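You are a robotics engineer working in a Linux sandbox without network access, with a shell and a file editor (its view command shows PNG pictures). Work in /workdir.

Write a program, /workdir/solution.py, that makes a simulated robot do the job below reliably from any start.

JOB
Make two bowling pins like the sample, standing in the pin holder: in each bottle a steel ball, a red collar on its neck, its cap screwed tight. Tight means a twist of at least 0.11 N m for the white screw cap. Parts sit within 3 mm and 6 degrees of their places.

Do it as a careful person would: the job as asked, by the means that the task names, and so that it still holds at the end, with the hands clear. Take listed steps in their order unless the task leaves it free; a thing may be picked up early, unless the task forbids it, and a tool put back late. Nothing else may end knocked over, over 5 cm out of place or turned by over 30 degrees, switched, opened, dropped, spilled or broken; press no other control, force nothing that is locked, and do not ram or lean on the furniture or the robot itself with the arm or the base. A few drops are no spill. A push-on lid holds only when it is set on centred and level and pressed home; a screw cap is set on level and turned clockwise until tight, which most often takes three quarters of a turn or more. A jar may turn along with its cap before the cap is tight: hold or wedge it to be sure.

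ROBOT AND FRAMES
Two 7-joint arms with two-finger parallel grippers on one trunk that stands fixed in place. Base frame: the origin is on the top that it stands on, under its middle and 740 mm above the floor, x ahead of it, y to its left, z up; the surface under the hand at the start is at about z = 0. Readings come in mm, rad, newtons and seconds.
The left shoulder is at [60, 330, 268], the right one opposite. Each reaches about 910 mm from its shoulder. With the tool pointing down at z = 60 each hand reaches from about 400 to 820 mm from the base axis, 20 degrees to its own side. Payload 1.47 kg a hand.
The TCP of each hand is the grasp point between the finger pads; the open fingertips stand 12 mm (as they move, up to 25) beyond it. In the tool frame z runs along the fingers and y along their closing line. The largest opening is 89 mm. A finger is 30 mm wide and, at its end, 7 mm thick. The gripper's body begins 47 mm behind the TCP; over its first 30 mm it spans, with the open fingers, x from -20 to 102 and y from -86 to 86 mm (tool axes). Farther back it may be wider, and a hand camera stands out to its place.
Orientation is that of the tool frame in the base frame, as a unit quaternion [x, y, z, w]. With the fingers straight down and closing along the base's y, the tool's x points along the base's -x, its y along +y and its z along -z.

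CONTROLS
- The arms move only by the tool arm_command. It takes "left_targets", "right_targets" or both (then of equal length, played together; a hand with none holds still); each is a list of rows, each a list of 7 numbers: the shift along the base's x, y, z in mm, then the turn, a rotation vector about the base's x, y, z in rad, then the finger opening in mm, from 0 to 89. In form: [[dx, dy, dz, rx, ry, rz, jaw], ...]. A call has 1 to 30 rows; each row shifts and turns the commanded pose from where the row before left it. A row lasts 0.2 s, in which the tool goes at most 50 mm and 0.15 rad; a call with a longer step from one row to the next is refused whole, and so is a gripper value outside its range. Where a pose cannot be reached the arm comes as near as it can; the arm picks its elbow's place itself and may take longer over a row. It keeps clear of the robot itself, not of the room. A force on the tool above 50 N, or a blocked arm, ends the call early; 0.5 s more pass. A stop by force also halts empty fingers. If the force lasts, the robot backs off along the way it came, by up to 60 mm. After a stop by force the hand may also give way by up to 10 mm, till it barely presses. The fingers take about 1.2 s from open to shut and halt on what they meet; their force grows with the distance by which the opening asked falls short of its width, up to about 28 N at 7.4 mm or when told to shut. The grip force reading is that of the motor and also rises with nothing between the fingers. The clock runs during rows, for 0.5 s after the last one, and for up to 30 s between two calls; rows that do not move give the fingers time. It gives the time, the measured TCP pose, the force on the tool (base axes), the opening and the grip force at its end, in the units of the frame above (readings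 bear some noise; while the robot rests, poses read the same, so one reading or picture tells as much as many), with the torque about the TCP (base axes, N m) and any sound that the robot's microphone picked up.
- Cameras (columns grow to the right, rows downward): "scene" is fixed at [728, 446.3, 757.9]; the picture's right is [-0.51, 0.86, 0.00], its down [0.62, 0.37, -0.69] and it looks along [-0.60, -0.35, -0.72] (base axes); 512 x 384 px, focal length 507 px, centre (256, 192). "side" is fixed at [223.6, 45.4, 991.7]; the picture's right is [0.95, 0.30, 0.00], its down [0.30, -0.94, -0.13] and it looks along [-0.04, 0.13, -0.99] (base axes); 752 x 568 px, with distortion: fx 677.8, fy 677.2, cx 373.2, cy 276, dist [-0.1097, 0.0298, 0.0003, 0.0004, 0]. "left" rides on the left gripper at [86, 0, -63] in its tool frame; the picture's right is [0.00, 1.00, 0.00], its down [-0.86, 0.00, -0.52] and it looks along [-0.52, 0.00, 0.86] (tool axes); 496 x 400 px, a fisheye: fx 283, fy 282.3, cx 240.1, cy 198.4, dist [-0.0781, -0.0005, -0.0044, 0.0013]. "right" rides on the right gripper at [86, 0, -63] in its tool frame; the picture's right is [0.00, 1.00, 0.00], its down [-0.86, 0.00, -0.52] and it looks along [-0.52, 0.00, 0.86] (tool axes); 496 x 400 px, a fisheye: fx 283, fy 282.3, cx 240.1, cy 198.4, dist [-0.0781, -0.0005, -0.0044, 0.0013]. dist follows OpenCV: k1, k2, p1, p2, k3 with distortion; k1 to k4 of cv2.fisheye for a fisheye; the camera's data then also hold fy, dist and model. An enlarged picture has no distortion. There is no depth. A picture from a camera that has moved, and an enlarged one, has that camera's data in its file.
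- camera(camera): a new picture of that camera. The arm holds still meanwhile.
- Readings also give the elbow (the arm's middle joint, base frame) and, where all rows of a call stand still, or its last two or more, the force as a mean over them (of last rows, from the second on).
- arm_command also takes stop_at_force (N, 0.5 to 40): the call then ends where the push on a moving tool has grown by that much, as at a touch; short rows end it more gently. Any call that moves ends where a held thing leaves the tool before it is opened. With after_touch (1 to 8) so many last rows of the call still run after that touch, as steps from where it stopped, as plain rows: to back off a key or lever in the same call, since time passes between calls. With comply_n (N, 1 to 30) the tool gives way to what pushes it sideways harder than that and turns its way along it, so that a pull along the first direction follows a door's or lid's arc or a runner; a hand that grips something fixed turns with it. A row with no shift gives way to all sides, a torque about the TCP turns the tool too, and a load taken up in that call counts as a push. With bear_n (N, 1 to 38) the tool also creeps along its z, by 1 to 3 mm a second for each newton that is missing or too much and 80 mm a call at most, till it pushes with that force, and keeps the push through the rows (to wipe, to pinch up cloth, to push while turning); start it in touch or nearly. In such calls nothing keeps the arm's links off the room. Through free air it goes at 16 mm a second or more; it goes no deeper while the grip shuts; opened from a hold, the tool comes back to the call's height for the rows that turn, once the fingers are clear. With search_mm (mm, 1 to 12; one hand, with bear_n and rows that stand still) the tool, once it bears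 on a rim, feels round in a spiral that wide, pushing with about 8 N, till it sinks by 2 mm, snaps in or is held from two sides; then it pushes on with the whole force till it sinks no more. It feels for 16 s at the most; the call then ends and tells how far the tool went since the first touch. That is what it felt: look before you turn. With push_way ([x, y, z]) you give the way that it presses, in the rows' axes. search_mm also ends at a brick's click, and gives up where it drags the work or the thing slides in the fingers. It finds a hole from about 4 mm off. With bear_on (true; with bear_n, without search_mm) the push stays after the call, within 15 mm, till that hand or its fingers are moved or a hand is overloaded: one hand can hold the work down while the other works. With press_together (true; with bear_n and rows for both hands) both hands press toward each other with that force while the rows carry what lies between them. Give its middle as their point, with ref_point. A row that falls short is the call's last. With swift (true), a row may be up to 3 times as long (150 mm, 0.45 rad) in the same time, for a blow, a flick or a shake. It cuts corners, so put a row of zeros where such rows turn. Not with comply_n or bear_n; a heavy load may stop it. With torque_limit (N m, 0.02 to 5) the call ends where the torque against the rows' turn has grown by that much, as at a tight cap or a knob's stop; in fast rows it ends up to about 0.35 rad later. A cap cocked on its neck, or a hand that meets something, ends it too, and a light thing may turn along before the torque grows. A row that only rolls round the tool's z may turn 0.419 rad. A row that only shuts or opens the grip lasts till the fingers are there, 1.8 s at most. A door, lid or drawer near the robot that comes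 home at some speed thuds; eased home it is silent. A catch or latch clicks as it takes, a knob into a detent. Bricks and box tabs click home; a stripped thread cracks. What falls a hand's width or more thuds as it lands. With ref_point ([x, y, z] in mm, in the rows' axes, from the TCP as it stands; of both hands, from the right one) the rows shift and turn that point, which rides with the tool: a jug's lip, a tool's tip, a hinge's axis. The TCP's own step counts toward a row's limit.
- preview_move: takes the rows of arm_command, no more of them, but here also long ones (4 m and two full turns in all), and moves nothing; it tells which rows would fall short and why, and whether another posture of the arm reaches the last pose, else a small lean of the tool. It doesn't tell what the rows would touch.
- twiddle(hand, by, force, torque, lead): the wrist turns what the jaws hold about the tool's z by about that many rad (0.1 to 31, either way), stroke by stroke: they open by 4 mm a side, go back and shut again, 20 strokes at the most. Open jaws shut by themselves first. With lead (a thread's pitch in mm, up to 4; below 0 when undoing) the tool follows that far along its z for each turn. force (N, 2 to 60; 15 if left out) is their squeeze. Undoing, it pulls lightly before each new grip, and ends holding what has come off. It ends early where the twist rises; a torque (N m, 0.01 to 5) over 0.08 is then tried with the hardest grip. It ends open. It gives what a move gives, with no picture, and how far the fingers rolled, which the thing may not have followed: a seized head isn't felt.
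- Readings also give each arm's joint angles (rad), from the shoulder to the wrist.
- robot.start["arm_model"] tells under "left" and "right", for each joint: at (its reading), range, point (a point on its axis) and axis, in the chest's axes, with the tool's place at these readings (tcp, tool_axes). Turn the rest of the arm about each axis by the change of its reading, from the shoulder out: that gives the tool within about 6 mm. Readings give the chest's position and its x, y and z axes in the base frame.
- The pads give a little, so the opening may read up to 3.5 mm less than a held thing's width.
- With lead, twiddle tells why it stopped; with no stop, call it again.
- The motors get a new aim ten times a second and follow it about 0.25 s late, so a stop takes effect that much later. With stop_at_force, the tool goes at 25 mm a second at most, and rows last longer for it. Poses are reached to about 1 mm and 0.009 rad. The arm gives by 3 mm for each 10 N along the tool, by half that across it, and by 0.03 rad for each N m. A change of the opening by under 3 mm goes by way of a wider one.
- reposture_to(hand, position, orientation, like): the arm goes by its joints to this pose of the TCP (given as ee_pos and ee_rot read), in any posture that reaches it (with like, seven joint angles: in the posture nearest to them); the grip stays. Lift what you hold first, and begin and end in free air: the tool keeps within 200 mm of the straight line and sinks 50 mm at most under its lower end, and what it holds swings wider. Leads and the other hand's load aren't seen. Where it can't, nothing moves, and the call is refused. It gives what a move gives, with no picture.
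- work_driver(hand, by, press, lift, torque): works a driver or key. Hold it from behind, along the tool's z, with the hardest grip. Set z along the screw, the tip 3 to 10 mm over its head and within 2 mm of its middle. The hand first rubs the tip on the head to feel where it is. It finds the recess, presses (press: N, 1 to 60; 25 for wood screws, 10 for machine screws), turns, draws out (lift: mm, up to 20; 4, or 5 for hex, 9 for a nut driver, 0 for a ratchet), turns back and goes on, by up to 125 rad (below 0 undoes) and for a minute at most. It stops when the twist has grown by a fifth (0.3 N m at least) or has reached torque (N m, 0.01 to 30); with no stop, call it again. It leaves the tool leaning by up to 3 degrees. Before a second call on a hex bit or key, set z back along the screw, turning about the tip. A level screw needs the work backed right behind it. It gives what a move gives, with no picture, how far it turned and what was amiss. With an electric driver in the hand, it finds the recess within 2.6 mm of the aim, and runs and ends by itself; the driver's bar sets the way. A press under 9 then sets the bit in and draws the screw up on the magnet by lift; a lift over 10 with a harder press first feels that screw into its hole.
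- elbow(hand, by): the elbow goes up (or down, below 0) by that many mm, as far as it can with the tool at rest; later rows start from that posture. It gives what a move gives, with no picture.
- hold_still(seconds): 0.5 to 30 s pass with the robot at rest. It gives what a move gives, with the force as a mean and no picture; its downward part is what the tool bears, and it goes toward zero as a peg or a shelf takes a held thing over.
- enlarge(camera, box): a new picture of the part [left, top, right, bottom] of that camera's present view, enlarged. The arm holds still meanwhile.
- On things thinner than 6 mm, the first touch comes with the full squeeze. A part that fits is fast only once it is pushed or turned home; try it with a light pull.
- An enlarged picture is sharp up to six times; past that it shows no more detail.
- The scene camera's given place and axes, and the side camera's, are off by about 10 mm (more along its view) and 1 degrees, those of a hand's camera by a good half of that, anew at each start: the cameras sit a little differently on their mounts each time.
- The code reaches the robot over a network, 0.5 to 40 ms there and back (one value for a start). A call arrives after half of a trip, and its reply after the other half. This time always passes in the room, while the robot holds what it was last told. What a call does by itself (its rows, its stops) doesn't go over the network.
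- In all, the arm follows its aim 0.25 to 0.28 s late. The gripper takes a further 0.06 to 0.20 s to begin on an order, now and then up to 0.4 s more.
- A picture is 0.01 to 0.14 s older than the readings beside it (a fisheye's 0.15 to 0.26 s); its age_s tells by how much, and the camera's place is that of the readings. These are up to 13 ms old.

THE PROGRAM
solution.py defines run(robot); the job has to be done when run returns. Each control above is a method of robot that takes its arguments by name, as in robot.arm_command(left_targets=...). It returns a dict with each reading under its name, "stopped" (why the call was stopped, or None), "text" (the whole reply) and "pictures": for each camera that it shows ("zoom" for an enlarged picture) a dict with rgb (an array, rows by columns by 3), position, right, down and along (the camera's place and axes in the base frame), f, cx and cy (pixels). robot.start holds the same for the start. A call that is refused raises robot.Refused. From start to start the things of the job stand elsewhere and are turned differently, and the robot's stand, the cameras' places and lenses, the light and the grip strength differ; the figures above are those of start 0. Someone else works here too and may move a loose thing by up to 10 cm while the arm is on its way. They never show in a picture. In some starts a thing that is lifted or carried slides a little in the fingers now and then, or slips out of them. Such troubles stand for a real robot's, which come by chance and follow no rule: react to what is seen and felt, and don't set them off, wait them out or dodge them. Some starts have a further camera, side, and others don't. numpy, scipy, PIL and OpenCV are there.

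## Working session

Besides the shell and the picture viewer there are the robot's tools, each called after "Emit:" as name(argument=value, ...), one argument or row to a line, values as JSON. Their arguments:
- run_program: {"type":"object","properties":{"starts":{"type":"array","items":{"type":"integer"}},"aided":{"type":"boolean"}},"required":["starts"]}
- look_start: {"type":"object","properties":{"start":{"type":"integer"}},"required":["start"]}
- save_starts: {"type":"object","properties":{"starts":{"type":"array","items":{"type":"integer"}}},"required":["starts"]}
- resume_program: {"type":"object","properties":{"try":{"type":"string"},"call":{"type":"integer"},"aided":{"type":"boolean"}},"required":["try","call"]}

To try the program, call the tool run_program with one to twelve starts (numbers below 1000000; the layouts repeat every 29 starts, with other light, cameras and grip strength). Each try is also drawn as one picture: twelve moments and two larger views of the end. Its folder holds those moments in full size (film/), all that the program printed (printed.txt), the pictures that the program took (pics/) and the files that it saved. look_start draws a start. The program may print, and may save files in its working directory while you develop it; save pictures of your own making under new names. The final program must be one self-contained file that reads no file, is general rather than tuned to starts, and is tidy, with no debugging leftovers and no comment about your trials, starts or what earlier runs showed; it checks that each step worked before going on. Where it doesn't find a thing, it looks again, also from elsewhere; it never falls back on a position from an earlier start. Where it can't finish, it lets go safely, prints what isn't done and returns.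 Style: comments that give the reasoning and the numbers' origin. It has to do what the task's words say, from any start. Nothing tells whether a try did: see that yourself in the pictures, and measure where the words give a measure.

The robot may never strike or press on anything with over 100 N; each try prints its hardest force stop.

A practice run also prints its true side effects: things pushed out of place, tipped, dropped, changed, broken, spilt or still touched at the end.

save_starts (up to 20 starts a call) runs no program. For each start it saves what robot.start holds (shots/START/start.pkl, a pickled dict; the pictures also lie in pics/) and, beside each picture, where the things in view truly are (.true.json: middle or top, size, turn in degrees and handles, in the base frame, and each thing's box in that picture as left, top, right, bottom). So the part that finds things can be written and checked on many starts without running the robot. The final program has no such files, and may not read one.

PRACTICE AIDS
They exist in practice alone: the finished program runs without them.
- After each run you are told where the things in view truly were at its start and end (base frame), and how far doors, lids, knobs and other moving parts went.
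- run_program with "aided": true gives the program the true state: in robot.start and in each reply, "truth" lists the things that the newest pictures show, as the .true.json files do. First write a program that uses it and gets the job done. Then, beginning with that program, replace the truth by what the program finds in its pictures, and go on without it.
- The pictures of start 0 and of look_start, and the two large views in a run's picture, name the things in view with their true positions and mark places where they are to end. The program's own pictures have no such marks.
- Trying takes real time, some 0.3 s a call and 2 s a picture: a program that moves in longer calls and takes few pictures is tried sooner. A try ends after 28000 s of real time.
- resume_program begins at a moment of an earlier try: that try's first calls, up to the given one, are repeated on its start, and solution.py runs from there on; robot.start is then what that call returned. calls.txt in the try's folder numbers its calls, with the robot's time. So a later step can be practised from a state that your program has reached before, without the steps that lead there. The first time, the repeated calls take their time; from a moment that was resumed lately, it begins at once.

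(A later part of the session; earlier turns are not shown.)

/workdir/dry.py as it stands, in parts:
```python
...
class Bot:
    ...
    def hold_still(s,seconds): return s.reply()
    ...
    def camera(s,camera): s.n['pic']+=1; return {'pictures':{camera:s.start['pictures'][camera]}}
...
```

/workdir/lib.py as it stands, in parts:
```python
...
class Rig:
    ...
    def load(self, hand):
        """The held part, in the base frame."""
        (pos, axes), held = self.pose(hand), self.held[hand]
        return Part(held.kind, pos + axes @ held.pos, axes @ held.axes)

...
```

View /workdir/v/m.png

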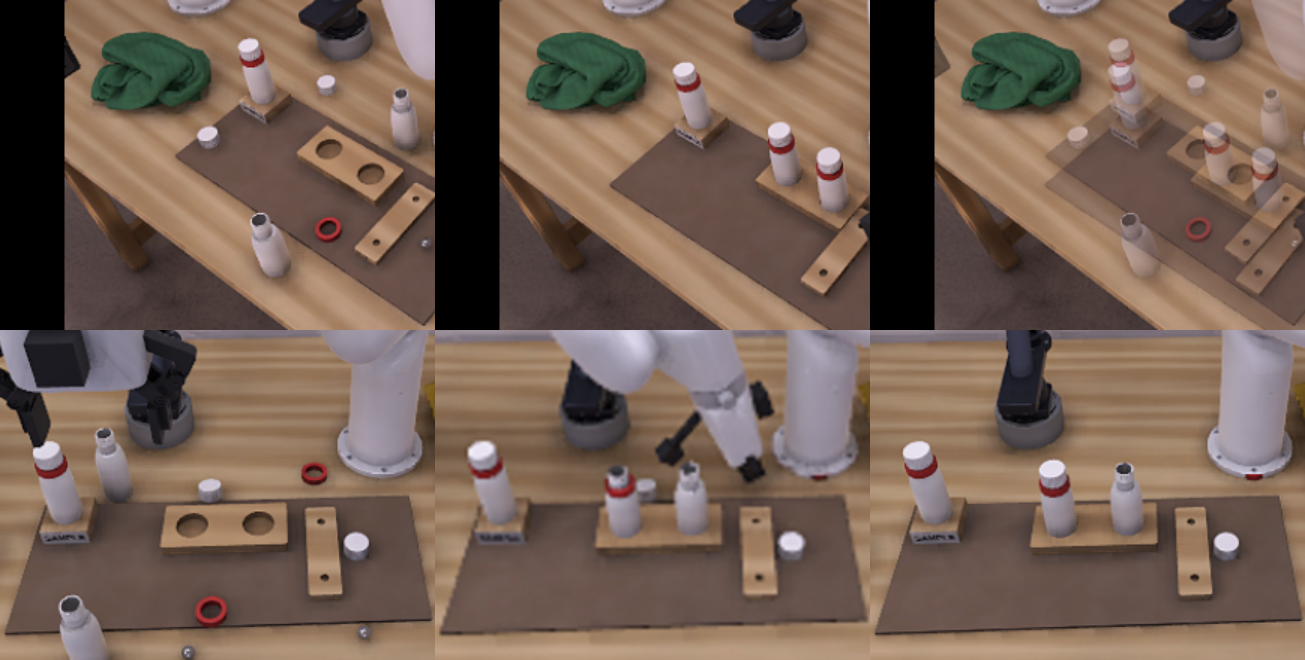

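Emit:
run_program(
  starts=[174000,174001,174002,174003,174004,174006,174007,174008,174009,174010,174011,174012],
)

```text
start 174000: the program ran to its end; ended at 589 s after 367 calls; force stops 0; side effects: none; picture: runs/089_start174000/film.png
truly, at the start (base frame, mm): empty white bottle middle [165.0, 276.0, 56.0], turned 17.0 degrees; steel ball middle [282.0, 435.0, 8.0], turned 57.0 degrees; red collar middle [421.0, 133.0, 9.0], turned -120.0 degrees; empty white bottle middle [149.0, 149.0, 56.0], turned 64.0 degrees; steel ball middle [317.0, 404.0, 14.0], turned -59.0 degrees; red collar middle [400.0, 259.0, 11.0], turned 12.0 degrees; white screw cap middle [298.0, 42.0, 16.0], turned -175.0 degrees; white screw cap middle [348.0, -55.0, 16.0], turned -148.0 degrees; pin work board middle [310.0, 160.0, 73.0], turned 90.0 degrees; red t-shirt middle [348.0, 580.0, 22.0]; pin holder middle [270.0, 160.0, 15.0], turned 90.0 degrees; green long-sleeved shirt middle [319.0, -251.0, 26.0]; folded t-shirt middle [89.0, 550.0, 31.0], turned 91.0 degrees; folded t-shirt middle [90.0, 558.0, 10.0], turned 89.0 degrees
truly, at the end (base frame, mm): empty white bottle middle [269.0, 203.0, 68.0], turned 42.0 degrees; steel ball middle [269.0, 203.0, 24.0], turned 66.0 degrees; red collar middle [272.0, 118.0, 101.0], turned -150.0 degrees; empty white bottle middle [271.0, 119.0, 68.0], turned 135.0 degrees; steel ball middle [271.0, 119.0, 24.0], turned -121.0 degrees; red collar middle [269.0, 204.0, 101.0], turned 11.0 degrees; white screw cap middle [269.0, 203.0, 118.0], turned 25.0 degrees; white screw cap middle [271.0, 119.0, 118.0], turned 50.0 degrees; red t-shirt middle [348.0, 580.0, 22.0]; green long-sleeved shirt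 middle [319.0, -251.0, 26.0]; folded t-shirt middle [89.0, 550.0, 31.0], turned 91.0 degrees; folded t-shirt middle [90.0, 558.0, 10.0], turned 89.0 degrees
Setback: the bottle slipped out of the right hand
Both pins are made.

start 174001: the program ran to its end; ended at 533 s after 336 calls; force stops 0; side effects: none; picture: runs/089_start174001/film.png
truly, at the start (base frame, mm): empty white bottle middle [167.0, 115.0, 56.0], turned -161.0 degrees; steel ball middle [390.0, 22.0, 14.0], turned -156.0 degrees; red collar middle [453.0, 98.0, 5.0], turned -51.0 degrees; empty white bottle middle [461.0, 233.0, 56.0], turned 148.0 degrees; steel ball middle [171.0, -7.0, 8.0], turned -75.0 degrees; red collar middle [359.0, 171.0, 11.0], turned -148.0 degrees; white screw cap middle [206.0, 297.0, 15.0], turned -84.0 degrees; white screw cap middle [408.0, 352.0, 16.0], turned -45.0 degrees; red t-shirt middle [348.0, 580.0, 22.0]; pin work board middle [310.0, 160.0, 73.0], turned 90.0 degrees; pin holder middle [270.0, 160.0, 15.0], turned 90.0 degrees; green long-sleeved shirt middle [319.0, -251.0, 26.0]; folded t-shirt middle [89.0, 550.0, 31.0], turned 91.0 degrees; folded t-shirt middle [90.0, 558.0, 10.0], turned 89.0 degrees
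truly, at the end (base frame, mm): empty white bottle middle [273.0, 117.0, 68.0], turned -145.0 degrees; steel ball middle [272.0, 204.0, 24.0], turned -156.0 degrees; red collar middle [274.0, 118.0, 101.0], turned -52.0 degrees; empty white bottle middle [272.0, 204.0, 68.0], turned 141.0 degrees; steel ball middle [273.0, 117.0, 24.0], turned -94.0 degrees; red collar middle [272.0, 204.0, 101.0], turned -135.0 degrees; white screw cap middle [273.0, 117.0, 118.0], turned 165.0 degrees; white screw cap middle [272.0, 204.0, 118.0], turned 116.0 degrees; red t-shirt middle [348.0, 580.0, 22.0]; green long-sleeved shirt middle [319.0, -251.0, 26.0]; folded t-shirt middle [89.0, 550.0, 31.0], turned 91.0 degrees; folded t-shirt middle [90.0, 558.0, 10.0], turned 89.0 degrees
Both pins are made.

start 174002: the program ran to its end; ended at 534 s after 340 calls; force stops 0; side effects: none; picture: runs/089_start174002/film.png
truly, at the start (base frame, mm): empty white bottle middle [454.0, 65.0, 56.0], turned -126.0 degrees; steel ball middle [340.0, 349.0, 14.0], turned 63.0 degrees; red collar middle [454.0, 195.0, 5.0], turned 43.0 degrees; empty white bottle middle [479.0, 144.0, 19.0], turned 88.0 degrees; steel ball middle [271.0, 504.0, 8.0], turned -69.0 degrees; red collar middle [453.0, 315.0, 5.0], turned 167.0 degrees; white screw cap middle [168.0, -16.0, 10.0], turned 125.0 degrees; white screw cap middle [313.0, -28.0, 16.0], turned -54.0 degrees; red t-shirt middle [348.0, 580.0, 22.0]; pin work board middle [310.0, 160.0, 73.0], turned 90.0 degrees; pin holder middle [270.0, 160.0, 15.0], turned 90.0 degrees; green long-sleeved shirt middle [319.0, -251.0, 26.0]
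truly, at the end (base frame, mm): empty white bottle middle [271.0, 116.0, 68.0], turned -80.0 degrees; steel ball middle [271.0, 116.0, 24.0], turned 86.0 degrees; red collar middle [271.0, 117.0, 101.0], turned 5.0 degrees; empty white bottle middle [271.0, 203.0, 68.0], turned -53.0 degrees; steel ball middle [271.0, 203.0, 24.0], turned 22.0 degrees; red collar middle [271.0, 202.0, 101.0], turned 133.0 degrees; white screw cap middle [271.0, 203.0, 118.0], turned -35.0 degrees; white screw cap middle [271.0, 116.0, 118.0], turned 161.0 degrees; red t-shirt middle [348.0, 580.0, 22.0]; green long-sleeved shirt middle [319.0, -251.0, 26.0]; folded t-shirt middle [89.0, 550.0, 31.0], turned 91.0 degrees; folded t-shirt middle [90.0, 558.0, 10.0], turned 89.0 degrees
Both pins are made.

start 174003: the program ran to its end; ended at 511 s after 327 calls; force stops 0; side effects: none; picture: runs/089_start174003/film.png
truly, at the start (base frame, mm): empty white bottle middle [403.0, 145.0, 56.0], turned -33.0 degrees; steel ball middle [275.0, 322.0, 24.0], turned 157.0 degrees; red collar middle [265.0, 310.0, 11.0], turned 90.0 degrees; empty white bottle middle [416.0, 241.0, 56.0], turned -29.0 degrees; steel ball middle [319.0, 102.0, 14.0], turned 108.0 degrees; red collar middle [362.0, 328.0, 10.0], turned 77.0 degrees; white screw cap middle [325.0, 10.0, 16.0], turned -15.0 degrees; white screw cap middle [96.0, 141.0, 10.0], turned 164.0 degrees; red t-shirt middle [298.0, 530.0, 22.0]; pin work board middle [260.0, 110.0, 73.0], turned 90.0 degrees; pin holder middle [220.0, 110.0, 15.0], turned 90.0 degrees; folded t-shirt middle [39.0, 500.0, 31.0], turned 91.0 degrees; folded t-shirt middle [39.0, 508.0, 10.0], turned 89.0 degrees
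truly, at the end (base frame, mm): empty white bottle middle [221.0, 68.0, 68.0], turned -53.0 degrees; steel ball middle [220.0, 154.0, 24.0], turned 171.0 degrees; red collar middle [221.0, 68.0, 101.0], turned 89.0 degrees; empty white bottle middle [220.0, 154.0, 68.0], turned -67.0 degrees; steel ball middle [221.0, 68.0, 24.0], turned 56.0 degrees; red collar middle [219.0, 153.0, 101.0], turned 141.0 degrees; white screw cap middle [221.0, 68.0, 118.0], turned 169.0 degrees; white screw cap middle [220.0, 154.0, 118.0], turned -39.0 degrees; red t-shirt middle [298.0, 530.0, 22.0]; green long-sleeved shirt middle [269.0, -301.0, 26.0]
Both pins are made.

start 174004: the program ran to its end; ended at 528 s after 333 calls; force stops 0; side effects: none; picture: runs/089_start174004/film.png
truly, at the start (base frame, mm): empty white bottle middle [457.0, 204.0, 56.0], turned 149.0 degrees; steel ball middle [201.0, 239.0, 8.0], turned 22.0 degrees; red collar middle [120.0, 233.0, 5.0], turned 141.0 degrees; empty white bottle middle [403.0, -5.0, 62.0], turned 33.0 degrees; steel ball middle [181.0, 121.0, 8.0], turned 163.0 degrees; red collar middle [390.0, 385.0, 11.0], turned 20.0 degrees; white screw cap middle [307.0, -56.0, 16.0], turned -141.0 degrees; white screw cap middle [282.0, 420.0, 13.0], turned -163.0 degrees; pin work board middle [310.0, 160.0, 73.0], turned 90.0 degrees; red t-shirt middle [348.0, 580.0, 22.0]; pin holder middle [270.0, 160.0, 15.0], turned 90.0 degrees; green long-sleeved shirt middle [319.0, -251.0, 26.0]; folded t-shirt middle [89.0, 550.0, 31.0], turned 91.0 degrees
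truly, at the end (base frame, mm): empty white bottle middle [271.0, 202.0, 68.0], turned 172.0 degrees; steel ball middle [271.0, 202.0, 24.0], turned 40.0 degrees; red collar middle [271.0, 117.0, 101.0], turned -116.0 degrees; empty white bottle middle [271.0, 116.0, 68.0], turned 82.0 degrees; steel ball middle [271.0, 116.0, 24.0], turned -172.0 degrees; red collar middle [271.0, 202.0, 101.0], turned -22.0 degrees; white screw cap middle [271.0, 116.0, 118.0], turned 74.0 degrees; white screw cap middle [271.0, 202.0, 118.0], turned -35.0 degrees; red t-shirt middle [348.0, 580.0, 22.0]; green long-sleeved shirt middle [319.0, -251.0, 26.0]; folded t-shirt middle [89.0, 550.0, 31.0], turned 91.0 degrees; folded t-shirt middle [90.0, 558.0, 10.0], turned 89.0 degrees
Both pins are made.

start 174006: the program ran to its end; ended at 524 s after 333 calls; force stops 0; side effects: none; picture: runs/089_start174006/film.png
truly, at the start (base frame, mm): empty white bottle middle [252.0, -44.0, 62.0], turned 141.0 degrees; steel ball middle [296.0, 133.0, 14.0], turned 142.0 degrees; red collar middle [374.0, 256.0, 8.0], turned -143.0 degrees; empty white bottle middle [335.0, 38.0, 62.0], turned 155.0 degrees; steel ball middle [114.0, 13.0, 8.0], turned -159.0 degrees; red collar middle [87.0, 60.0, 5.0], turned 4.0 degrees; white screw cap middle [409.0, 155.0, 10.0], turned -32.0 degrees; white screw cap middle [303.0, 364.0, 15.0], turned -130.0 degrees; red t-shirt middle [298.0, 530.0, 22.0]; pin work board middle [260.0, 110.0, 73.0], turned 90.0 degrees; pin holder middle [220.0, 110.0, 15.0], turned 90.0 degrees; green long-sleeved shirt middle [269.0, -301.0, 26.0]
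truly, at the end (base frame, mm): empty white bottle middle [219.0, 67.0, 68.0], turned 144.0 degrees; steel ball middle [220.0, 155.0, 24.0], turned -99.0 degrees; red collar middle [220.0, 155.0, 101.0], turned -114.0 degrees; empty white bottle middle [220.0, 155.0, 68.0], turned -177.0 degrees; steel ball middle [219.0, 67.0, 24.0], turned -178.0 degrees; red collar middle [219.0, 67.0, 101.0], turned -24.0 degrees; white screw cap middle [219.0, 67.0, 118.0], turned 155.0 degrees; white screw cap middle [220.0, 155.0, 118.0], turned 179.0 degrees; red t-shirt middle [298.0, 530.0, 22.0]; green long-sleeved shirt middle [269.0, -301.0, 26.0]
Both pins are made.

start 174007: the program ran to its end; ended at 498 s after 321 calls; force stops 0; side effects: none; picture: runs/089_start174007/film.png
truly, at the start (base frame, mm): empty white bottle middle [105.0, 144.0, 56.0], turned 3.0 degrees; steel ball middle [192.0, 359.0, 8.0], turned 107.0 degrees; red collar middle [336.0, 398.0, 11.0], turned 154.0 degrees; empty white bottle middle [345.0, -36.0, 62.0], turned 102.0 degrees; steel ball middle [184.0, 210.0, 8.0], turned -168.0 degrees; red collar middle [403.0, 260.0, 11.0], turned -58.0 degrees; white screw cap middle [394.0, 387.0, 16.0], turned 4.0 degrees; white screw cap middle [448.0, -10.0, 10.0], turned -2.0 degrees; pin work board middle [310.0, 160.0, 73.0], turned 90.0 degrees; red t-shirt middle [348.0, 580.0, 22.0]; pin holder middle [270.0, 160.0, 15.0], turned 90.0 degrees; green long-sleeved shirt middle [319.0, -251.0, 26.0]; folded t-shirt middle [89.0, 550.0, 31.0], turned 91.0 degrees; folded t-shirt middle [89.0, 558.0, 10.0], turned 89.0 degrees
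truly, at the end (base frame, mm): empty white bottle middle [272.0, 202.0, 68.0], turned -29.0 degrees; steel ball middle [272.0, 202.0, 24.0], turned -132.0 degrees; red collar middle [272.0, 201.0, 101.0], turned 143.0 degrees; empty white bottle middle [272.0, 117.0, 68.0], turned 125.0 degrees; steel ball middle [272.0, 117.0, 24.0], turned -135.0 degrees; red collar middle [271.0, 116.0, 101.0], turned -63.0 degrees; white screw cap middle [272.0, 202.0, 118.0], turned 142.0 degrees; white screw cap middle [272.0, 117.0, 118.0], turned -175.0 degrees; red t-shirt middle [348.0, 580.0, 22.0]; green long-sleeved shirt middle [319.0, -251.0, 26.0]; folded t-shirt middle [89.0, 550.0, 31.0], turned 91.0 degrees; folded t-shirt middle [89.0, 558.0, 10.0], turned 89.0 degrees
Both pins are made.

start 174008: the program ran to its end; ended at 606 s after 381 calls; force stops 0; side effects: none; picture: runs/089_start174008/film.png
truly, at the start (base frame, mm): empty white bottle middle [471.0, 98.0, 19.0], turned 97.0 degrees; steel ball middle [147.0, 167.0, 8.0], turned -159.0 degrees; red collar middle [447.0, 133.0, 5.0], turned 109.0 degrees; empty white bottle middle [324.0, -22.0, 62.0], turned -174.0 degrees; steel ball middle [296.0, 378.0, 14.0], turned 177.0 degrees; red collar middle [400.0, 262.0, 11.0], turned 152.0 degrees; white screw cap middle [289.0, 429.0, 10.0], turned 113.0 degrees; white screw cap middle [132.0, 191.0, 10.0], turned -112.0 degrees; pin work board middle [310.0, 160.0, 73.0], turned 90.0 degrees; pin holder middle [270.0, 160.0, 15.0], turned 90.0 degrees; red t-shirt middle [348.0, 580.0, 22.0]; folded t-shirt middle [89.0, 550.0, 31.0], turned 91.0 degrees; green long-sleeved shirt middle [319.0, -251.0, 26.0];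 folded t-shirt middle [90.0, 558.0, 10.0], turned 89.0 degrees
truly, at the end (base frame, mm): empty white bottle middle [270.0, 204.0, 68.0], turned -59.0 degrees; steel ball middle [271.0, 118.0, 24.0], turned -121.0 degrees; red collar middle [271.0, 118.0, 101.0], turned 108.0 degrees; empty white bottle middle [271.0, 118.0, 68.0], turned -168.0 degrees; steel ball middle [270.0, 204.0, 24.0], turned 145.0 degrees; red collar middle [271.0, 204.0, 101.0], turned 143.0 degrees; white screw cap middle [270.0, 204.0, 118.0], turned -129.0 degrees; white screw cap middle [271.0, 118.0, 118.0], turned 114.0 degrees; red t-shirt middle [348.0, 580.0, 22.0]; green long-sleeved shirt middle [319.0, -251.0, 26.0]; folded t-shirt middle [89.0, 550.0, 31.0], turned 91.0 degrees; folded t-shirt middle [90.0, 558.0, 10.0], turned 89.0 degrees
Setback: the right hand did not get hold of the cap
Both pins are made.

start 174009: the program ran to its end; ended at 553 s after 352 calls; force stops 0; side effects: none; picture: runs/089_start174009/film.png
truly, at the start (base frame, mm): empty white bottle middle [417.0, 217.0, 56.0], turned 63.0 degrees; steel ball middle [126.0, 29.0, 8.0], turned -29.0 degrees; red collar middle [363.0, 137.0, 10.0], turned -146.0 degrees; empty white bottle middle [101.0, 173.0, 56.0], turned 66.0 degrees; steel ball middle [273.0, -39.0, 14.0], turned -163.0 degrees; red collar middle [355.0, 367.0, 11.0], turned 130.0 degrees; white screw cap middle [355.0, -49.0, 16.0], turned -5.0 degrees; white screw cap middle [283.0, 43.0, 16.0], turned 148.0 degrees; green long-sleeved shirt middle [269.0, -251.0, 26.0]; pin work board middle [260.0, 160.0, 73.0], turned 90.0 degrees; pin holder middle [220.0, 160.0, 15.0], turned 90.0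 degrees
truly, at the end (base frame, mm): empty white bottle middle [221.0, 203.0, 68.0], turned 91.0 degrees; steel ball middle [221.0, 203.0, 24.0], turned -43.0 degrees; red collar middle [221.0, 117.0, 101.0], turned -156.0 degrees; empty white bottle middle [220.0, 117.0, 68.0], turned 55.0 degrees; steel ball middle [220.0, 117.0, 24.0], turned 130.0 degrees; red collar middle [221.0, 203.0, 101.0], turned 65.0 degrees; white screw cap middle [220.0, 117.0, 118.0], turned -175.0 degrees; white screw cap middle [221.0, 203.0, 118.0], turned -16.0 degrees; red t-shirt middle [298.0, 580.0, 22.0]; green long-sleeved shirt middle [269.0, -251.0, 26.0]
Setback: the right hand did not get hold of the collar
Both pins are made.

start 174010: the program ran to its end; ended at 528 s after 335 calls; force stops 0; side effects: none; picture: runs/089_start174010/film.png
truly, at the start (base frame, mm): empty white bottle middle [363.0, 123.0, 62.0], turned -108.0 degrees; steel ball middle [287.0, 403.0, 14.0], turned -167.0 degrees; red collar middle [466.0, 296.0, 5.0], turned -169.0 degrees; empty white bottle middle [431.0, 53.0, 56.0], turned 81.0 degrees; steel ball middle [349.0, 284.0, 26.0], turned -65.0 degrees; red collar middle [139.0, 135.0, 5.0], turned -175.0 degrees; white screw cap middle [229.0, 371.0, 16.0], turned 18.0 degrees; white screw cap middle [414.0, 192.0, 15.0], turned 70.0 degrees; pin work board middle [310.0, 160.0, 73.0], turned 90.0 degrees; pin holder middle [270.0, 160.0, 15.0], turned 90.0 degrees; red t-shirt middle [348.0, 580.0, 22.0]; folded t-shirt middle [89.0, 550.0, 31.0], turned 91.0 degrees; green long-sleeved shirt middle [319.0, -251.0, 26.0]; folded t-shirt middle [89.0, 558.0, 10.0], turned 89.0 degrees
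truly, at the end (base frame, mm): empty white bottle middle [271.0, 205.0, 68.0], turned -75.0 degrees; steel ball middle [271.0, 205.0, 24.0], turned 176.0 degrees; red collar middle [271.0, 204.0, 101.0], turned 167.0 degrees; empty white bottle middle [269.0, 117.0, 68.0], turned 60.0 degrees; steel ball middle [269.0, 117.0, 24.0], turned 2.0 degrees; red collar middle [269.0, 117.0, 101.0], turned -167.0 degrees; white screw cap middle [271.0, 205.0, 118.0], turned -156.0 degrees; white screw cap middle [269.0, 117.0, 118.0], turned -15.0 degrees; red t-shirt middle [348.0, 580.0, 22.0]; green long-sleeved shirt middle [319.0, -251.0, 26.0]; folded t-shirt middle [89.0, 550.0, 31.0], turned 91.0 degrees; folded t-shirt middle [89.0, 558.0, 10.0], turned 89.0 degrees
Both pins are made.

start 174011: the program ran to its end; ended at 629 s after 374 calls; force stops 0; side effects: none; picture: runs/089_start174011/film.png
truly, at the start (base frame, mm): empty white bottle middle [297.0, 453.0, 62.0], turned -17.0 degrees; steel ball middle [152.0, 372.0, 8.0], turned 150.0 degrees; red collar middle [343.0, 231.0, 11.0], turned 118.0 degrees; empty white bottle middle [407.0, 147.0, 56.0], turned -24.0 degrees; steel ball middle [112.0, 215.0, 8.0], turned -26.0 degrees; red collar middle [386.0, 412.0, 5.0], turned 20.0 degrees; white screw cap middle [372.0, 56.0, 13.0], turned -56.0 degrees; white screw cap middle [420.0, 319.0, 10.0], turned -43.0 degrees; red t-shirt middle [298.0, 680.0, 22.0]; pin work board middle [260.0, 260.0, 73.0], turned 90.0 degrees; green long-sleeved shirt middle [269.0, -151.0, 26.0]; pin holder middle [220.0, 260.0, 15.0], turned 90.0 degrees
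truly, at the end (base frame, mm): empty white bottle middle [220.0, 304.0, 68.0], turned -77.0 degrees; steel ball middle [220.0, 304.0, 24.0], turned -157.0 degrees; red collar middle [221.0, 217.0, 101.0], turned 171.0 degrees; empty white bottle middle [221.0, 216.0, 68.0], turned 26.0 degrees; steel ball middle [221.0, 216.0, 24.0], turned -55.0 degrees; red collar middle [219.0, 304.0, 101.0], turned -88.0 degrees; white screw cap middle [221.0, 216.0, 118.0], turned -170.0 degrees; white screw cap middle [220.0, 304.0, 118.0], turned 49.0 degrees; red t-shirt middle [298.0, 680.0, 22.0]; green long-sleeved shirt middle [269.0, -151.0, 26.0]
Setback: the right hand did not get hold of the collar
Both pins are made.

start 174012: the program ran to its end; ended at 616 s after 382 calls; force stops 0; side effects: none; picture: runs/089_start174012/film.png
truly, at the start (base frame, mm): empty white bottle middle [117.0, 112.0, 56.0], turned -165.0 degrees; steel ball middle [225.0, 475.0, 14.0], turned 85.0 degrees; red collar middle [31.0, 464.0, 5.0], turned -146.0 degrees; empty white bottle middle [84.0, 216.0, 56.0], turned -154.0 degrees; steel ball middle [258.0, 584.0, 8.0], turned 2.0 degrees; red collar middle [113.0, 407.0, 5.0], turned -95.0 degrees; white screw cap middle [379.0, 388.0, 10.0], turned 10.0 degrees; white screw cap middle [326.0, 239.0, 16.0], turned 13.0 degrees; folded t-shirt middle [39.0, 700.0, 31.0], turned 91.0 degrees; folded t-shirt middle [39.0, 708.0, 10.0], turned 89.0 degrees; red t-shirt middle [298.0, 730.0, 22.0]; green long-sleeved shirt middle [269.0, -101.0, 26.0]; pin work board middle [260.0, 310.0, 73.0], turned 90.0 degrees; pin holder middle [220.0, 310.0, 15.0], turned 90.0 degrees
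truly, at the end (base frame, mm): empty white bottle middle [221.0, 268.0, 68.0], turned -170.0 degrees; steel ball middle [221.0, 268.0, 24.0], turned 55.0 degrees; red collar middle [222.0, 353.0, 101.0], turned 168.0 degrees; empty white bottle middle [221.0, 352.0, 68.0], turned -161.0 degrees; steel ball middle [221.0, 352.0, 24.0], turned -36.0 degrees; red collar middle [222.0, 268.0, 101.0], turned -118.0 degrees; white screw cap middle [221.0, 352.0, 118.0], turned 163.0 degrees; white screw cap middle [221.0, 268.0, 118.0], turned -109.0 degrees; red t-shirt middle [298.0, 730.0, 22.0]; green long-sleeved shirt middle [269.0, -101.0, 26.0]
Setback: the right hand did not get hold of the cap
Both pins are made.
```

```bash
cd /workdir && sed -n '/^class Pin/,$p' src/d_find.py
```

```text
class Pin:
    """One hole of the holder: where its axis meets the table, now and at the start, how many steps
    are done there, and how often the next one has failed."""
    side: int
    place: np.ndarray = None
    first_place: np.ndarray = None
    done: int = 0
    setbacks: int = 0

    def part(self, kind):
        tight = kind == 'cap' and self.done > len(STEPS)
        return Part(kind, self.place + (TIGHT_CAP_HEIGHT if tight else HOME[kind]) * UP)

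    def parts(self):
        return [self.part(kind) for kind in STEPS[:self.done] if kind != 'ball']

    def outline(self, low):
        """Points round the pin from that height up, for framing a picture."""
        return np.vstack([circle(24, height, self.place) for height in (low, 142)])


class Table:
    """What is known of the things on the table."""

    def __init__(self):
        self.slabs, self.sample, self.loose, self.domes = [], None, [], np.zeros((0, 4))
        self.pins, self.known = [Pin(-1), Pin(1)], False

    @property
    def holder(self):
        return self.slabs[1]

    def hole(self, pin):
        return self.holder.world([pin.side * HOLE_OFFSET, 0, 0])

    def side(self, part):
        """How far a part lies along the row of the holes."""
        return (part.pos - self.holder.pos) @ self.holder.axes[:, 0]

    def walls(self):
        """The wall behind the robot, and the one at the table's left end."""
        return -170.0, self.slabs[0].pos[1] + 700 if self.slabs else 810.0

    def blocks(self, without=()):
        if not self.known:  # nothing on the table is higher than the sample
            return [block((300, 200), 150, half=(250, 500))]
        found = [block(self.sample.pos, 146, 20), block(self.sample.pos, SAMPLE_BLOCK_TOP + 2, half=(29, 29))]
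        fitted = [part for pin in self.pins if pin not in without for part in pin.parts()]
        for thing in self.slabs + self.loose + fitted:
            found += [] if thing in without else thing.blocks()
        return found

    def free_spots(self):
        """Places on the board with room for a hand, those that both hands reach best first."""
        board = self.slabs[0]
        spots = board.world(plane(np.arange(-210, 211, 30), np.arange(-60, 61, 30)).reshape(-1, 3))
        spots = spots[block_distance(spots, np.array(self.blocks([board]))) > 50] + SLABS['board'][1] * UP
        return sorted(spots, key=lambda spot: flat_gap(spot, (380, 120)))[:16:2]

    def support(self, points, margin=0.0):
        """The height of what lies under the points."""
        return np.max([SLABS[slab.kind][1] * slab.covers(points, margin) for slab in self.slabs], axis=0)

    def rest(self, part):
        """Bring a fitted pose in line with gravity. A cap or collar may rest aslant on the
        board's edge, and a ball on a collar."""
        if part.kind == 'ball':
            rims = [other.pos[2] + HALF_HEIGHT['collar'] for other in self.loose
                    if other.kind == 'collar' and 8 < flat_gap(other.pos, part.pos) < RADIUS['collar'] + 2]
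            floors = np.array(rims + [self.support(part.pos, margin) for margin in (-2, 2)]) + RADIUS['ball']
            part.pos[2] = floors[0] if rims else floors[np.argmin(abs(floors - part.pos[2]))]
            return
        rim = circle(RADIUS[part.kind], 0)
        under = self.support(part.pos + rim)
        step, raised, way, tilt = np.ptp(under), under > under.min(), part.axis, part.tilt
        beyond = RADIUS[part.kind] * np.cos(np.pi * raised.mean())
        if tilt < 0.8 and step == SLABS['board'][1] and 2 < beyond < RADIUS[part.kind] - 3:
            # With its middle beyond the edge, it has tipped outward till its rim met the table.
            way = -rim[raised].mean(0)
            tilt = np.arctan(step / (beyond + RADIUS[part.kind] - 0.45 * HALF_HEIGHT[part.kind]))
        level = tilt < 0.07 or (tilt < 0.5 and step == 0)
        part.axes = np.eye(3) if level else tilted(np.arctan2(way[1], way[0]), tilt)
        points = np.vstack(part.solids())
        part.pos[2] -= (points[:, 2] - self.support(points, -3)).min()

    def measure(self, views, part, reaches):
        """Fit a loose part to the pictures; gives the share of its outline that was found.
        One picture alone does not tell the height or the slant."""
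        several, lies = len(views) > 1, part.tilt > 0.8
        slant = 0.2 * (several and part.kind in ('cap', 'collar'))
        height = 5 * (several and part.kind != 'bottle')
        share, count = fit(views, [part], [freedom([8, 8, height], [slant, slant, 0.2 * lies])], reaches)
        if several:
            self.rest(part)
        return share if count > 20 else 0.0

    def update(self, views):
        """Take in a survey. After the first, the holder may have been moved, with or without its pins."""
        if not self.slabs:
            self.slabs = calibrate(views)
            for pin in self.pins:
                pin.first_place = self.hole(pin)
        else:
            self.holder.behind = [part for pin in self.pins for part in pin.parts()]
            if fit(views, [self.holder], [LIES_FLAT], (8, 5, 3, 2))[0] < 0.6:
                (light,), seen = top_views(views, ['log light'], SLABS['holder'][1])
                moved = find_slab('holder', light, seen, self.holder.covers(GRID, 100))
                moved.axes = moved.axes @ (HALF_TURN if moved.axes[:, 0] @ self.holder.axes[:, 0] < 0 else np.eye(3))
                if fit(views, [moved], [LIES_FLAT], (8, 5, 3, 2))[0] < 0.4:
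                    raise Setback('the holder was not found')
                self.slabs[1] = moved
        self.find_parts(views)
        self.known = True

    def check_hole(self, views, pin):
        """See whether a pin's bottle stands in its hole; a collar and a cap leave nearly half of its
        outline. One that has tipped over mostly stays with its foot in the hole, at 65 degrees."""
        pin.place = self.hole(pin)
        bottle = Part('bottle', pin.place + HOME['bottle'] * UP, behind=[self.holder])
        stands = fit(views, [bottle], [freedom([3, 3, 0], [0, 0, 0])], (4, 3, 2))[0] > 0.27
        pin.done = max(1, pin.done) if stands else 0
        if not stands:
            ways = [tilted(azimuth, np.radians(65)) for azimuth in np.radians(np.arange(0, 360, 10))]
            tried = [Part('bottle', pin.place + 36 * (UP + axes[:, 2]), axes) for axes in ways]
            bottle = max(tried, key=lambda part: sum(
                view.sample(view.shade('white'), np.vstack(part.solids())).mean() for view in views))
            if fit(views, [bottle], [freedom([3, 3, 2], [0.05, 0.05, 0.2])], (8, 5, 3, 2))[0] > 0.6:
                self.loose.append(bottle)

    def find_parts(self, views):
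        """Find the loose parts, the sample and the clothes. A spot counts as filled where the
        views agree on a part's colour there; the part's outline then has to fit them too."""
        floor = self.support(GRID)
        (low, red, dyed), seen = top_views(views, ['white', 'red', 'dyed'], floor + 8)
        middle, shoulder, neck = (top_views(views, ['white'], z)[0][0] for z in (floor + 19, 65.0, 100.0))
        if self.sample is None:  # it stands on a block, and so is the tallest
            tall = mean_over(np.minimum(shoulder, top_views(views, ['white'], 138.0)[0][0]), disc(10)) * (floor > 0)
            place = GRID.reshape(-1, 3)[tall.argmax()]
            self.sample = Part('bottle', place + (SAMPLE_BLOCK_TOP + HALF_HEIGHT['bottle']) * UP)
            fit(views, [self.sample], [freedom([8, 8, 0], [0, 0, 0])], (8, 5, 3))
        self.loose = []
        for pin in self.pins:
            self.check_hole(views, pin)
        cloth = ndimage.binary_fill_holes(cv2.morphologyEx(np.uint8(dyed > 0.5), cv2.MORPH_CLOSE, disc(5)))
        cloth = cv2.morphologyEx(np.uint8(cloth), cv2.MORPH_OPEN, disc(23))
        self.domes = cloth_domes(cloth)
        # Wide pale areas are the floor beyond the table's edge.
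        pale = cv2.morphologyEx(np.uint8((low > 0.4) | (seen < 2)), cv2.MORPH_OPEN, disc(32))
        free = (cloth == 0) & (cv2.dilate(pale, disc(5)) == 0) & (seen >= 2)
        taken = [(self.sample.pos, 32), ((0, 0), 55)]
        for hand in HANDS:  # each arm's foot, and the pale socket behind it
            taken += [(SHOULDER[hand], 70), (SHOULDER[hand] - [80, 0, 0], 30)]
        for place, radius in taken + [(pin.place, 26) for pin in self.pins if pin.done]:
            free &= np.linalg.norm(GRID[..., :2] - place[:2], axis=-1) > radius

        offsets, yaws, bars = plane(*[np.arange(-20, 21) * CELL] * 2), np.radians(np.arange(0, 180, 12)), []
        for yaw in yaws:
            along, across, _ = np.moveaxis(abs(offsets @ rot_z(yaw)), 2, 0)
            bars.append(mean_over(middle, (along < 40) & (across < 15))
                        - mean_over(middle, (along < 35) & (abs(across - 29) < 4)))
        bar_yaw = yaws[np.argmax(bars, 0)]
        upright = np.minimum.reduce([middle, shoulder, neck])
        upright -= np.median(upright, axis=1, keepdims=True)  # the floor, which fills whole rows
        # Largest first, since a piece of a bottle would also pass for a cap or a ball.
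        searches = [('bottle', False, spot(upright, 10, 33), 0.35),
                    ('bottle', True, np.max(bars, 0), 0.4),
                    ('cap', False, spot(low, 13, 21), 0.35),
                    ('collar', False, mean_over(red, disc(18, 11)) - mean_over(red, disc(27, 23)), 0.25),
                    ('ball', False, np.maximum(spot(low, 5, 10), spot(middle, 5, 10)), 0.55)]
        for kind, lies, score, least in searches:
            for index in peaks(score * free, least, 1.6 * RADIUS[kind]):
                place = GRID[index] + floor[index] * UP
                if kind != 'collar' and any(p.kind != 'collar' and p.holds(place + 10 * UP) for p in self.loose):
                    continue
                if lies:  # the neck, at either end, counts for little in the search, and for nothing over the floor
                    ways = [tilted(bar_yaw[index] + turn, np.pi / 2) for turn in (0, np.pi)]
                    tried = [Part(kind, place + RADIUS[kind] * UP + shift * axes[:, 2], axes)
                             for axes in ways for shift in (-12, -2, 8, 18, 28)]
                else:  # what a tall part hides in all the views looks like more of it, and shifts its spot
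                    shifts = circle(12, 0, count=6) if kind == 'bottle' and score[index] > 0.5 else []
                    tried = [Part(kind, place + shift + HALF_HEIGHT[kind] * UP) for shift in [0, *shifts]]
                shares = [self.measure(views, part, (8, 5, 3, 2) if kind == 'bottle' else (4, 3, 2)) for part in tried]
                # A ball is too small for its outline to tell much, so there the spot decides; a lying bottle fits
                # by half even the wrong way round. Less will do as long as the job lacks a part of that kind.
                evidence = score[index] - 0.17 if kind == 'ball' else max(shares) - 0.13 * lies
                if evidence > (0.47 if self.lacks(kind) else 0.55):
                    self.loose.append(tried[int(np.argmax(shares))])

    def lacks(self, kind):
        return sum(pin.done <= STEPS.index(kind) for pin in self.pins) > sum(part.kind == kind for part in self.loose)
```

```bash
cd /workdir && cat > solution.py <<'E'
def run(robot):
    s=robot.start
    print(s['t'],s['left_ee_pos'],s['left_joint angles'])
    r=robot.camera(camera='scene')
    print([(t['name'],t['centre']) for t in r['truth'] if 'pin ' in t['name']])
E
sed -n '/^def find_slab/,/^@dataclass/p' src/d_find.py; sed -n 1,30p src/d_find.py
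```

```text
def find_slab(kind, light, seen, allowed):
    """The place and turn at which the slab's rim stands out most from the band around it."""
    sign, count = -1 if kind == 'board' else 1, int(np.hypot(*SLABS[kind][0]) / CELL / 2) + 5
    # Clipped to the range from board to wood, so that black or white things count no more.
    light = np.clip(light, *np.percentile(light[seen > 2], [20, 75]))[::2, ::2].astype(np.float32)
    offsets = plane(*[np.arange(-count, count + 1) * 2 * CELL] * 2)
    found = []
    for yaw in np.radians(np.arange(0, 180, 3)):
        slab = Slab(kind, np.zeros(3), rot_z(yaw))
        inner, edge, outer = (slab.covers(offsets, margin) for margin in (-15, 0, 15))
        score = sign * (mean_over(light, edge & ~inner) - mean_over(light, outer & ~edge))
        score[~allowed[::2, ::2]] = -np.inf
        slab.pos = GRID[::2, ::2].reshape(-1, 3)[score.argmax()]
        found.append((score.max(), slab))
    return max(found, key=lambda pair: pair[0])[1]


def calibrate(views):
    """Find the flat things, and from their known sizes the cameras' true places and colours.
    The largest comes first: till the views agree, a small one is smeared in their mean."""
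    lenses, slabs = list(dict.fromkeys(view.lens for view in views)), []
    for kind, reaches in (('board', (32, 24, 16, 12, 8)), ('holder', (8, 5)), ('strip', (8, 5, 3, 2))):
        (light,), seen = top_views(views, ['log light'], SLABS[kind][1])
        allowed = slabs[0].covers(GRID, -20) if slabs else seen > 3
        for other in slabs[1:]:
            allowed &= ~other.covers(GRID, 20)
        slabs.append(find_slab(kind, light, seen, allowed))
        share, _ = fit(views, slabs, [LIES_FLAT] * len(slabs), reaches, lenses)
    if share < 0.7:
        for lens in lenses:
            lens.fix = np.zeros(6)
        raise Setback('the work board and the holder were not found')
    around = polygon(slabs[0].world(rectangle(np.add(SLABS['board'][0], 25), 0)), 6, 'light').points
    for lens in lenses:
        lens.wood = 4 + np.median(np.vstack([view.sample(view.rgb, around)[~view.hidden(around)]
                                             for view in views if view.lens is lens]), 0).astype(np.float32)
    for view in views:
        view.nearest, view.shades = None, {}
    return slabs


def tilted(azimuth, tilt):
    return rot_z(azimuth) @ rot_y(tilt)


def cloth_domes(cloth):
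    """Spheres, sunk half into the table, that cover the clothes; these are up to 80 mm high."""
    left, domes = np.minimum(cv2.distanceTransform(cloth, cv2.DIST_L2, 5) * CELL, 75), []
    while left.max() > 20:
        index = np.unravel_index(left.argmax(), left.shape)
        domes.append([*GRID[index], left[index] + 5])
        left[np.linalg.norm(GRID - GRID[index], axis=-1) < left[index]] = 0
    return np.reshape(domes, (-1, 4))


@dataclass(eq=False)
# ---------------------------------------------------------------- the things

# All sizes were measured from calibrated pictures. Flat things: half sizes and top height.
SLABS = {'board': ((250.25, 100.15), 6.0), 'holder': ((80, 35), 24.0), 'strip': ((70, 20), 18.0)}
HOLE_OFFSET, HOLE_RADIUS = 43.0, 20.7
SAMPLE_BLOCK_TOP = 30.0
# The parts as convex pieces turned from profiles: (radius, height above the part's middle).
PROFILES = {
    'bottle': [[(15.5, -56), (19, -54), (20, -49), (20, 8), (19.5, 12), (18.6, 18), (17.1, 24), (15.7, 28)],
               [(11.4, 28), (11.9, 44), (11.9, 53), (11.4, 56)]],
    'cap': [[(15.7, -9.5), (15.9, -7.7), (15.75, 8.4), (14.7, 9.5)]],
    'collar': [[(18.5, -5), (18.5, 5)]],
    'ball': [[(7.9 * np.cos(a), 7.9 * np.sin(a)) for a in np.linspace(-1.45, 1.45, 15)]]}
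SOLIDS = {kind: [np.vstack([circle(*knot) for knot in piece]) for piece in pieces] for kind, pieces in PROFILES.items()}
RADIUS = {'bottle': 20.0, 'cap': 15.5, 'collar': 18.5, 'ball': 8.0}
HALF_HEIGHT = {'bottle': 56.0, 'cap': 9.5, 'collar': 5.0, 'ball': 8.0}
MOUTH_RADIUS, NECK_RADIUS, BORE = 9.7, 11.9, 12.7  # the bore is that of a collar
STEPS = ('bottle', 'ball', 'collar', 'cap')  # in the order in which they go in; then the cap is tightened
# Heights of a part's middle in the holder: where it first meets its place, and where it is home.
# The ball is let go in the mouth, with the fingertips on its rim.
# A cap rests on the thread, and sinks as it is screwed on.
MEETS = {'bottle': 80.0, 'ball': 132.0, 'collar': 129.0, 'cap': 133.5}
HOME = {'bottle': 68.0, 'ball': 131.0, 'collar': 101.0, 'cap': 122.0}
TIGHT_CAP_HEIGHT = 118.0
# The same parts as spheres, for keeping a carried one clear of things.
SPHERES = {'bottle': chain((0, 0, -37, 20), (0, 0, 10, 20), (0, 0, 44, 12)), 'ball': np.array([[0, 0, 0, 8.0]]),
           'cap': np.c_[circle(6, 0, count=6), [9] * 6], 'collar': np.c_[circle(13, 0, count=8), [4.8] * 8]}


class Thing:
```

Emit:
resume_program(
  try="085_start145013",
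  call=277,
  aided=true,
)

```text
start 145013: the program ran to its end; ended at 426 s after 1 calls; force stops 0; side effects: none; picture: runs/090_start145013/film.png
truly, at the start (base frame, mm): empty white bottle middle [125.0, 244.0, 56.0], turned -2.0 degrees; steel ball middle [180.0, 396.0, 14.0], turned -6.0 degrees; red collar middle [325.0, 261.0, 11.0], turned -86.0 degrees; empty white bottle middle [405.0, 236.0, 56.0], turned -67.0 degrees; steel ball middle [265.0, 391.0, 14.0], turned 143.0 degrees; red collar middle [300.0, 492.0, 5.0], turned 9.0 degrees; white screw cap middle [307.0, -15.0, 16.0], turned 66.0 degrees; white screw cap middle [108.0, 56.0, 10.0], turned -124.0 degrees; folded t-shirt middle [39.0, 600.0, 31.0], turned 91.0 degrees; folded t-shirt middle [40.0, 608.0, 10.0], turned 89.0 degrees; pin work board middle [260.0, 210.0, 73.0], turned 90.0 degrees; red t-shirt middle [298.0, 630.0, 22.0]; green long-sleeved shirt middle [269.0, -201.0, 26.0]; pin holder middle [220.0, 210.0, 15.0], turned 90.0 degrees
truly, at the end (base frame, mm): empty white bottle middle [220.0, 255.0, 68.0], turned 71.0 degrees; red collar middle [222.0, 168.0, 101.0], turned -74.0 degrees; empty white bottle middle [221.0, 168.0, 68.0], turned -85.0 degrees; red collar middle [221.0, 255.0, 101.0], turned 21.0 degrees; white screw cap middle [221.0, 168.0, 118.0], turned -78.0 degrees; white screw cap middle [220.0, 255.0, 122.0], turned -135.0 degrees; pin holder middle [220.0, 211.0, 15.0], turned 91.0 degrees; pin work board middle [260.0, 210.0, 73.0], turned 90.0 degrees; red t-shirt middle [298.0, 630.0, 22.0]; green long-sleeved shirt middle [269.0, -201.0, 26.0]; folded t-shirt middle [39.0, 600.0, 31.0], turned 91.0 degrees
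426.1 [344.3, 286.0, 110.7] [2.061, -1.546, -1.777, 1.759, -0.415, 2.115, -1.96]
[('pin holder', [220.0, 211.0, 15.0]), ('pin work board', [260.0, 210.0, 73.0])]
```

```bash
cd /workdir && cp solution_085.py solution.py
```

```text
(no output)
```

```bash
cd /workdir && cat > solution.py <<'E'
def run(robot):
    s=robot.start
    print(s['t'],s['left_ee_pos'],s['left_joint angles'])
    r=robot.camera(camera='scene')
    print([(t['name'],t['centre']) for t in r['truth'] if 'collar' in t['name']])
E
grep -E "camera|enlarge" runs/085_start145025/calls.txt | sed -n 20,36p | tr '\n' ';'; sed -n 160p runs/085_start145025/calls.txt; cat runs/090_start145013/calls.txt | tail -4
python3 - <<'E'
import glob,pickle,numpy as np
# duration of repostures against their largest joint change, from the logged tries
rows=[]
for f in sorted(glob.glob('runs/08[2-6]*/readings.pkl')):
    Q=pickle.load(open(f,'rb'))
    for a,b in zip(Q,Q[1:]):
        if b['name']=='reposture_to':
            h=b['args']['hand']; qa,qb=np.array(a[h+'_joint angles']),np.array(b[h+'_joint angles'])
            if a[h+'_ee_pos'][2]<130 and b[h+'_ee_pos'][2]<130 and abs(qa-qb)[:6].max()>1.2: print(f[5:21],b['n'],h,'dt %.1f'%(b['t']-a['t']),qa.round(1),qb.round(1),a[h+'_ee_pos'],b[h+'_ee_pos'])
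E
```

```text
92 133.4 s enlarge;96 143.5 s camera;97 143.9 s enlarge;106 155.4 s enlarge;117 171.2 s enlarge;121 176.1 s camera;130 187.2 s enlarge;142 203.2 s enlarge;146 208.0 s camera;156 226.5 s camera;158 230.5 s camera;160 232.4 s camera;162 235.0 s camera;164 237.9 s camera;167 243.8 s camera;169 246.2 s camera;171 250.0 s camera;160 232.4 s camera
275 421.0 s reposture_to
276 421.3 s enlarge
277 426.1 s arm_command
278 426.1 s camera
082_start116019/ 267 left dt 3.8 [-0.6  0.9  0.8  2.   0.1  1.7 -2.5] [ 1.9 -1.6 -1.8  2.  -0.4  2.  -1.9] [293.7, 186.5, 97.2] [291.0, 270.4, 97.9]
```

Emit:
resume_program(
  try="085_start145025",
  call=160,
  aided=true,
)

```text
start 145025: the program ran to its end; ended at 232 s after 1 calls; force stops 0; side effects: none; picture: runs/091_start145025/film.png
truly, at the start (base frame, mm): empty white bottle middle [399.0, -32.0, 56.0], turned -49.0 degrees; steel ball middle [377.0, 277.0, 8.0], turned -126.0 degrees; red collar middle [113.0, 230.0, 5.0], turned 71.0 degrees; empty white bottle middle [136.0, -44.0, 56.0], turned 14.0 degrees; steel ball middle [395.0, 76.0, 8.0], turned -104.0 degrees; red collar middle [344.0, 99.0, 11.0], turned -97.0 degrees; white screw cap middle [256.0, 278.0, 16.0], turned -14.0 degrees; white screw cap middle [149.0, 85.0, 13.0], turned 60.0 degrees; red t-shirt middle [298.0, 530.0, 22.0]; pin work board middle [260.0, 110.0, 73.0], turned 90.0 degrees; pin holder middle [220.0, 110.0, 15.0], turned 90.0 degrees
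truly, at the end (base frame, mm): empty white bottle middle [220.0, 153.0, 68.0], turned -39.0 degrees; steel ball middle [220.0, 153.0, 24.0], turned -154.0 degrees; red collar middle [108.0, 330.0, 5.0], turned 76.0 degrees; empty white bottle middle [222.0, 67.0, 68.0], turned 50.0 degrees; steel ball middle [222.0, 67.0, 24.0], turned -105.0 degrees; red collar middle [222.0, 68.0, 101.0], turned -66.0 degrees; white screw cap middle [256.0, 278.0, 16.0], turned -14.0 degrees; white screw cap middle [149.0, 85.0, 13.0], turned 60.0 degrees; red t-shirt middle [298.0, 530.0, 22.0]; pin work board middle [260.0, 110.0, 73.0], turned 90.0 degrees; pin holder middle [220.0, 110.0, 15.0], turned 90.0 degrees
232.4 [423.3, 636.7, 285.8] [-2.51, 0.08, 1.826, 1.899, -0.035, 1.251, -2.189]
[('red collar', [108.0, 330.0, 5.0]), ('red collar', [222.0, 68.0, 101.0])]
```

```bash
cd /workdir && cp solution_085.py solution.py
```

```text
(no output)
```

```bash
cd /workdir && cat > solution.py <<'E'
def run(robot):
    s=robot.start
    print(s['t'],s['left_ee_pos'],s['left_joint angles'],s['left_force'],[l for l in s['text'].split('\n') if 'heard' in l])
    for k in range(3):
        r=robot.camera(camera='scene')
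        print([(t['name'][-6:],t['centre']) for t in r['truth'] if 'pin ' in t['name'] or 'bottle' in t['name']])
        robot.hold_still(seconds=0.5)
E
```

```text
(no output)
```

Emit:
resume_program(
  try="085_start145013",
  call=275,
  aided=true,
)

```text
start 145013: the program ran to its end; ended at 424 s after 6 calls; force stops 0; side effects: none; picture: runs/092_start145013/film.png
truly, at the start (base frame, mm): empty white bottle middle [125.0, 244.0, 56.0], turned -2.0 degrees; steel ball middle [180.0, 396.0, 14.0], turned -6.0 degrees; red collar middle [325.0, 261.0, 11.0], turned -86.0 degrees; empty white bottle middle [405.0, 236.0, 56.0], turned -67.0 degrees; steel ball middle [265.0, 391.0, 14.0], turned 143.0 degrees; red collar middle [300.0, 492.0, 5.0], turned 9.0 degrees; white screw cap middle [307.0, -15.0, 16.0], turned 66.0 degrees; white screw cap middle [108.0, 56.0, 10.0], turned -124.0 degrees; folded t-shirt middle [39.0, 600.0, 31.0], turned 91.0 degrees; folded t-shirt middle [40.0, 608.0, 10.0], turned 89.0 degrees; pin work board middle [260.0, 210.0, 73.0], turned 90.0 degrees; red t-shirt middle [298.0, 630.0, 22.0]; green long-sleeved shirt middle [269.0, -201.0, 26.0]; pin holder middle [220.0, 210.0, 15.0], turned 90.0 degrees
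truly, at the end (base frame, mm): empty white bottle middle [220.0, 255.0, 68.0], turned 71.0 degrees; red collar middle [222.0, 168.0, 101.0], turned -74.0 degrees; empty white bottle middle [221.0, 168.0, 68.0], turned -85.0 degrees; red collar middle [221.0, 255.0, 101.0], turned 21.0 degrees; white screw cap middle [221.0, 168.0, 118.0], turned -78.0 degrees; white screw cap middle [220.0, 255.0, 122.0], turned -135.0 degrees; pin holder middle [220.0, 211.0, 15.0], turned 91.0 degrees; pin work board middle [260.0, 210.0, 73.0], turned 90.0 degrees; red t-shirt middle [298.0, 630.0, 22.0]; green long-sleeved shirt middle [269.0, -201.0, 26.0]; folded t-shirt middle [39.0, 600.0, 31.0], turned 91.0 degrees; folded t-shirt middle [40.0, 608.0, 10.0], turned 89.0 degrees
421.0 [288.5, 271.0, 98.2] [1.932, -1.559, -1.81, 2.005, -0.445, 1.998, -1.925] [0.2, -0.2, -0.6] []
[('bottle', [220.0, 255.0, 68.0]), ('bottle', [221.0, 168.0, 68.0]), ('holder', [220.0, 211.0, 15.0]), (' board', [260.0, 210.0, 73.0])]
[('bottle', [220.0, 255.0, 68.0]), ('bottle', [221.0, 168.0, 68.0]), ('holder', [220.0, 211.0, 15.0]), (' board', [260.0, 210.0, 73.0])]
[('bottle', [220.0, 255.0, 68.0]), ('bottle', [221.0, 168.0, 68.0]), ('holder', [220.0, 211.0, 15.0]), (' board', [260.0, 210.0, 73.0])]
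```

```bash
cd /workdir && cp solution_085.py solution.py
```

```text
(no output)
```

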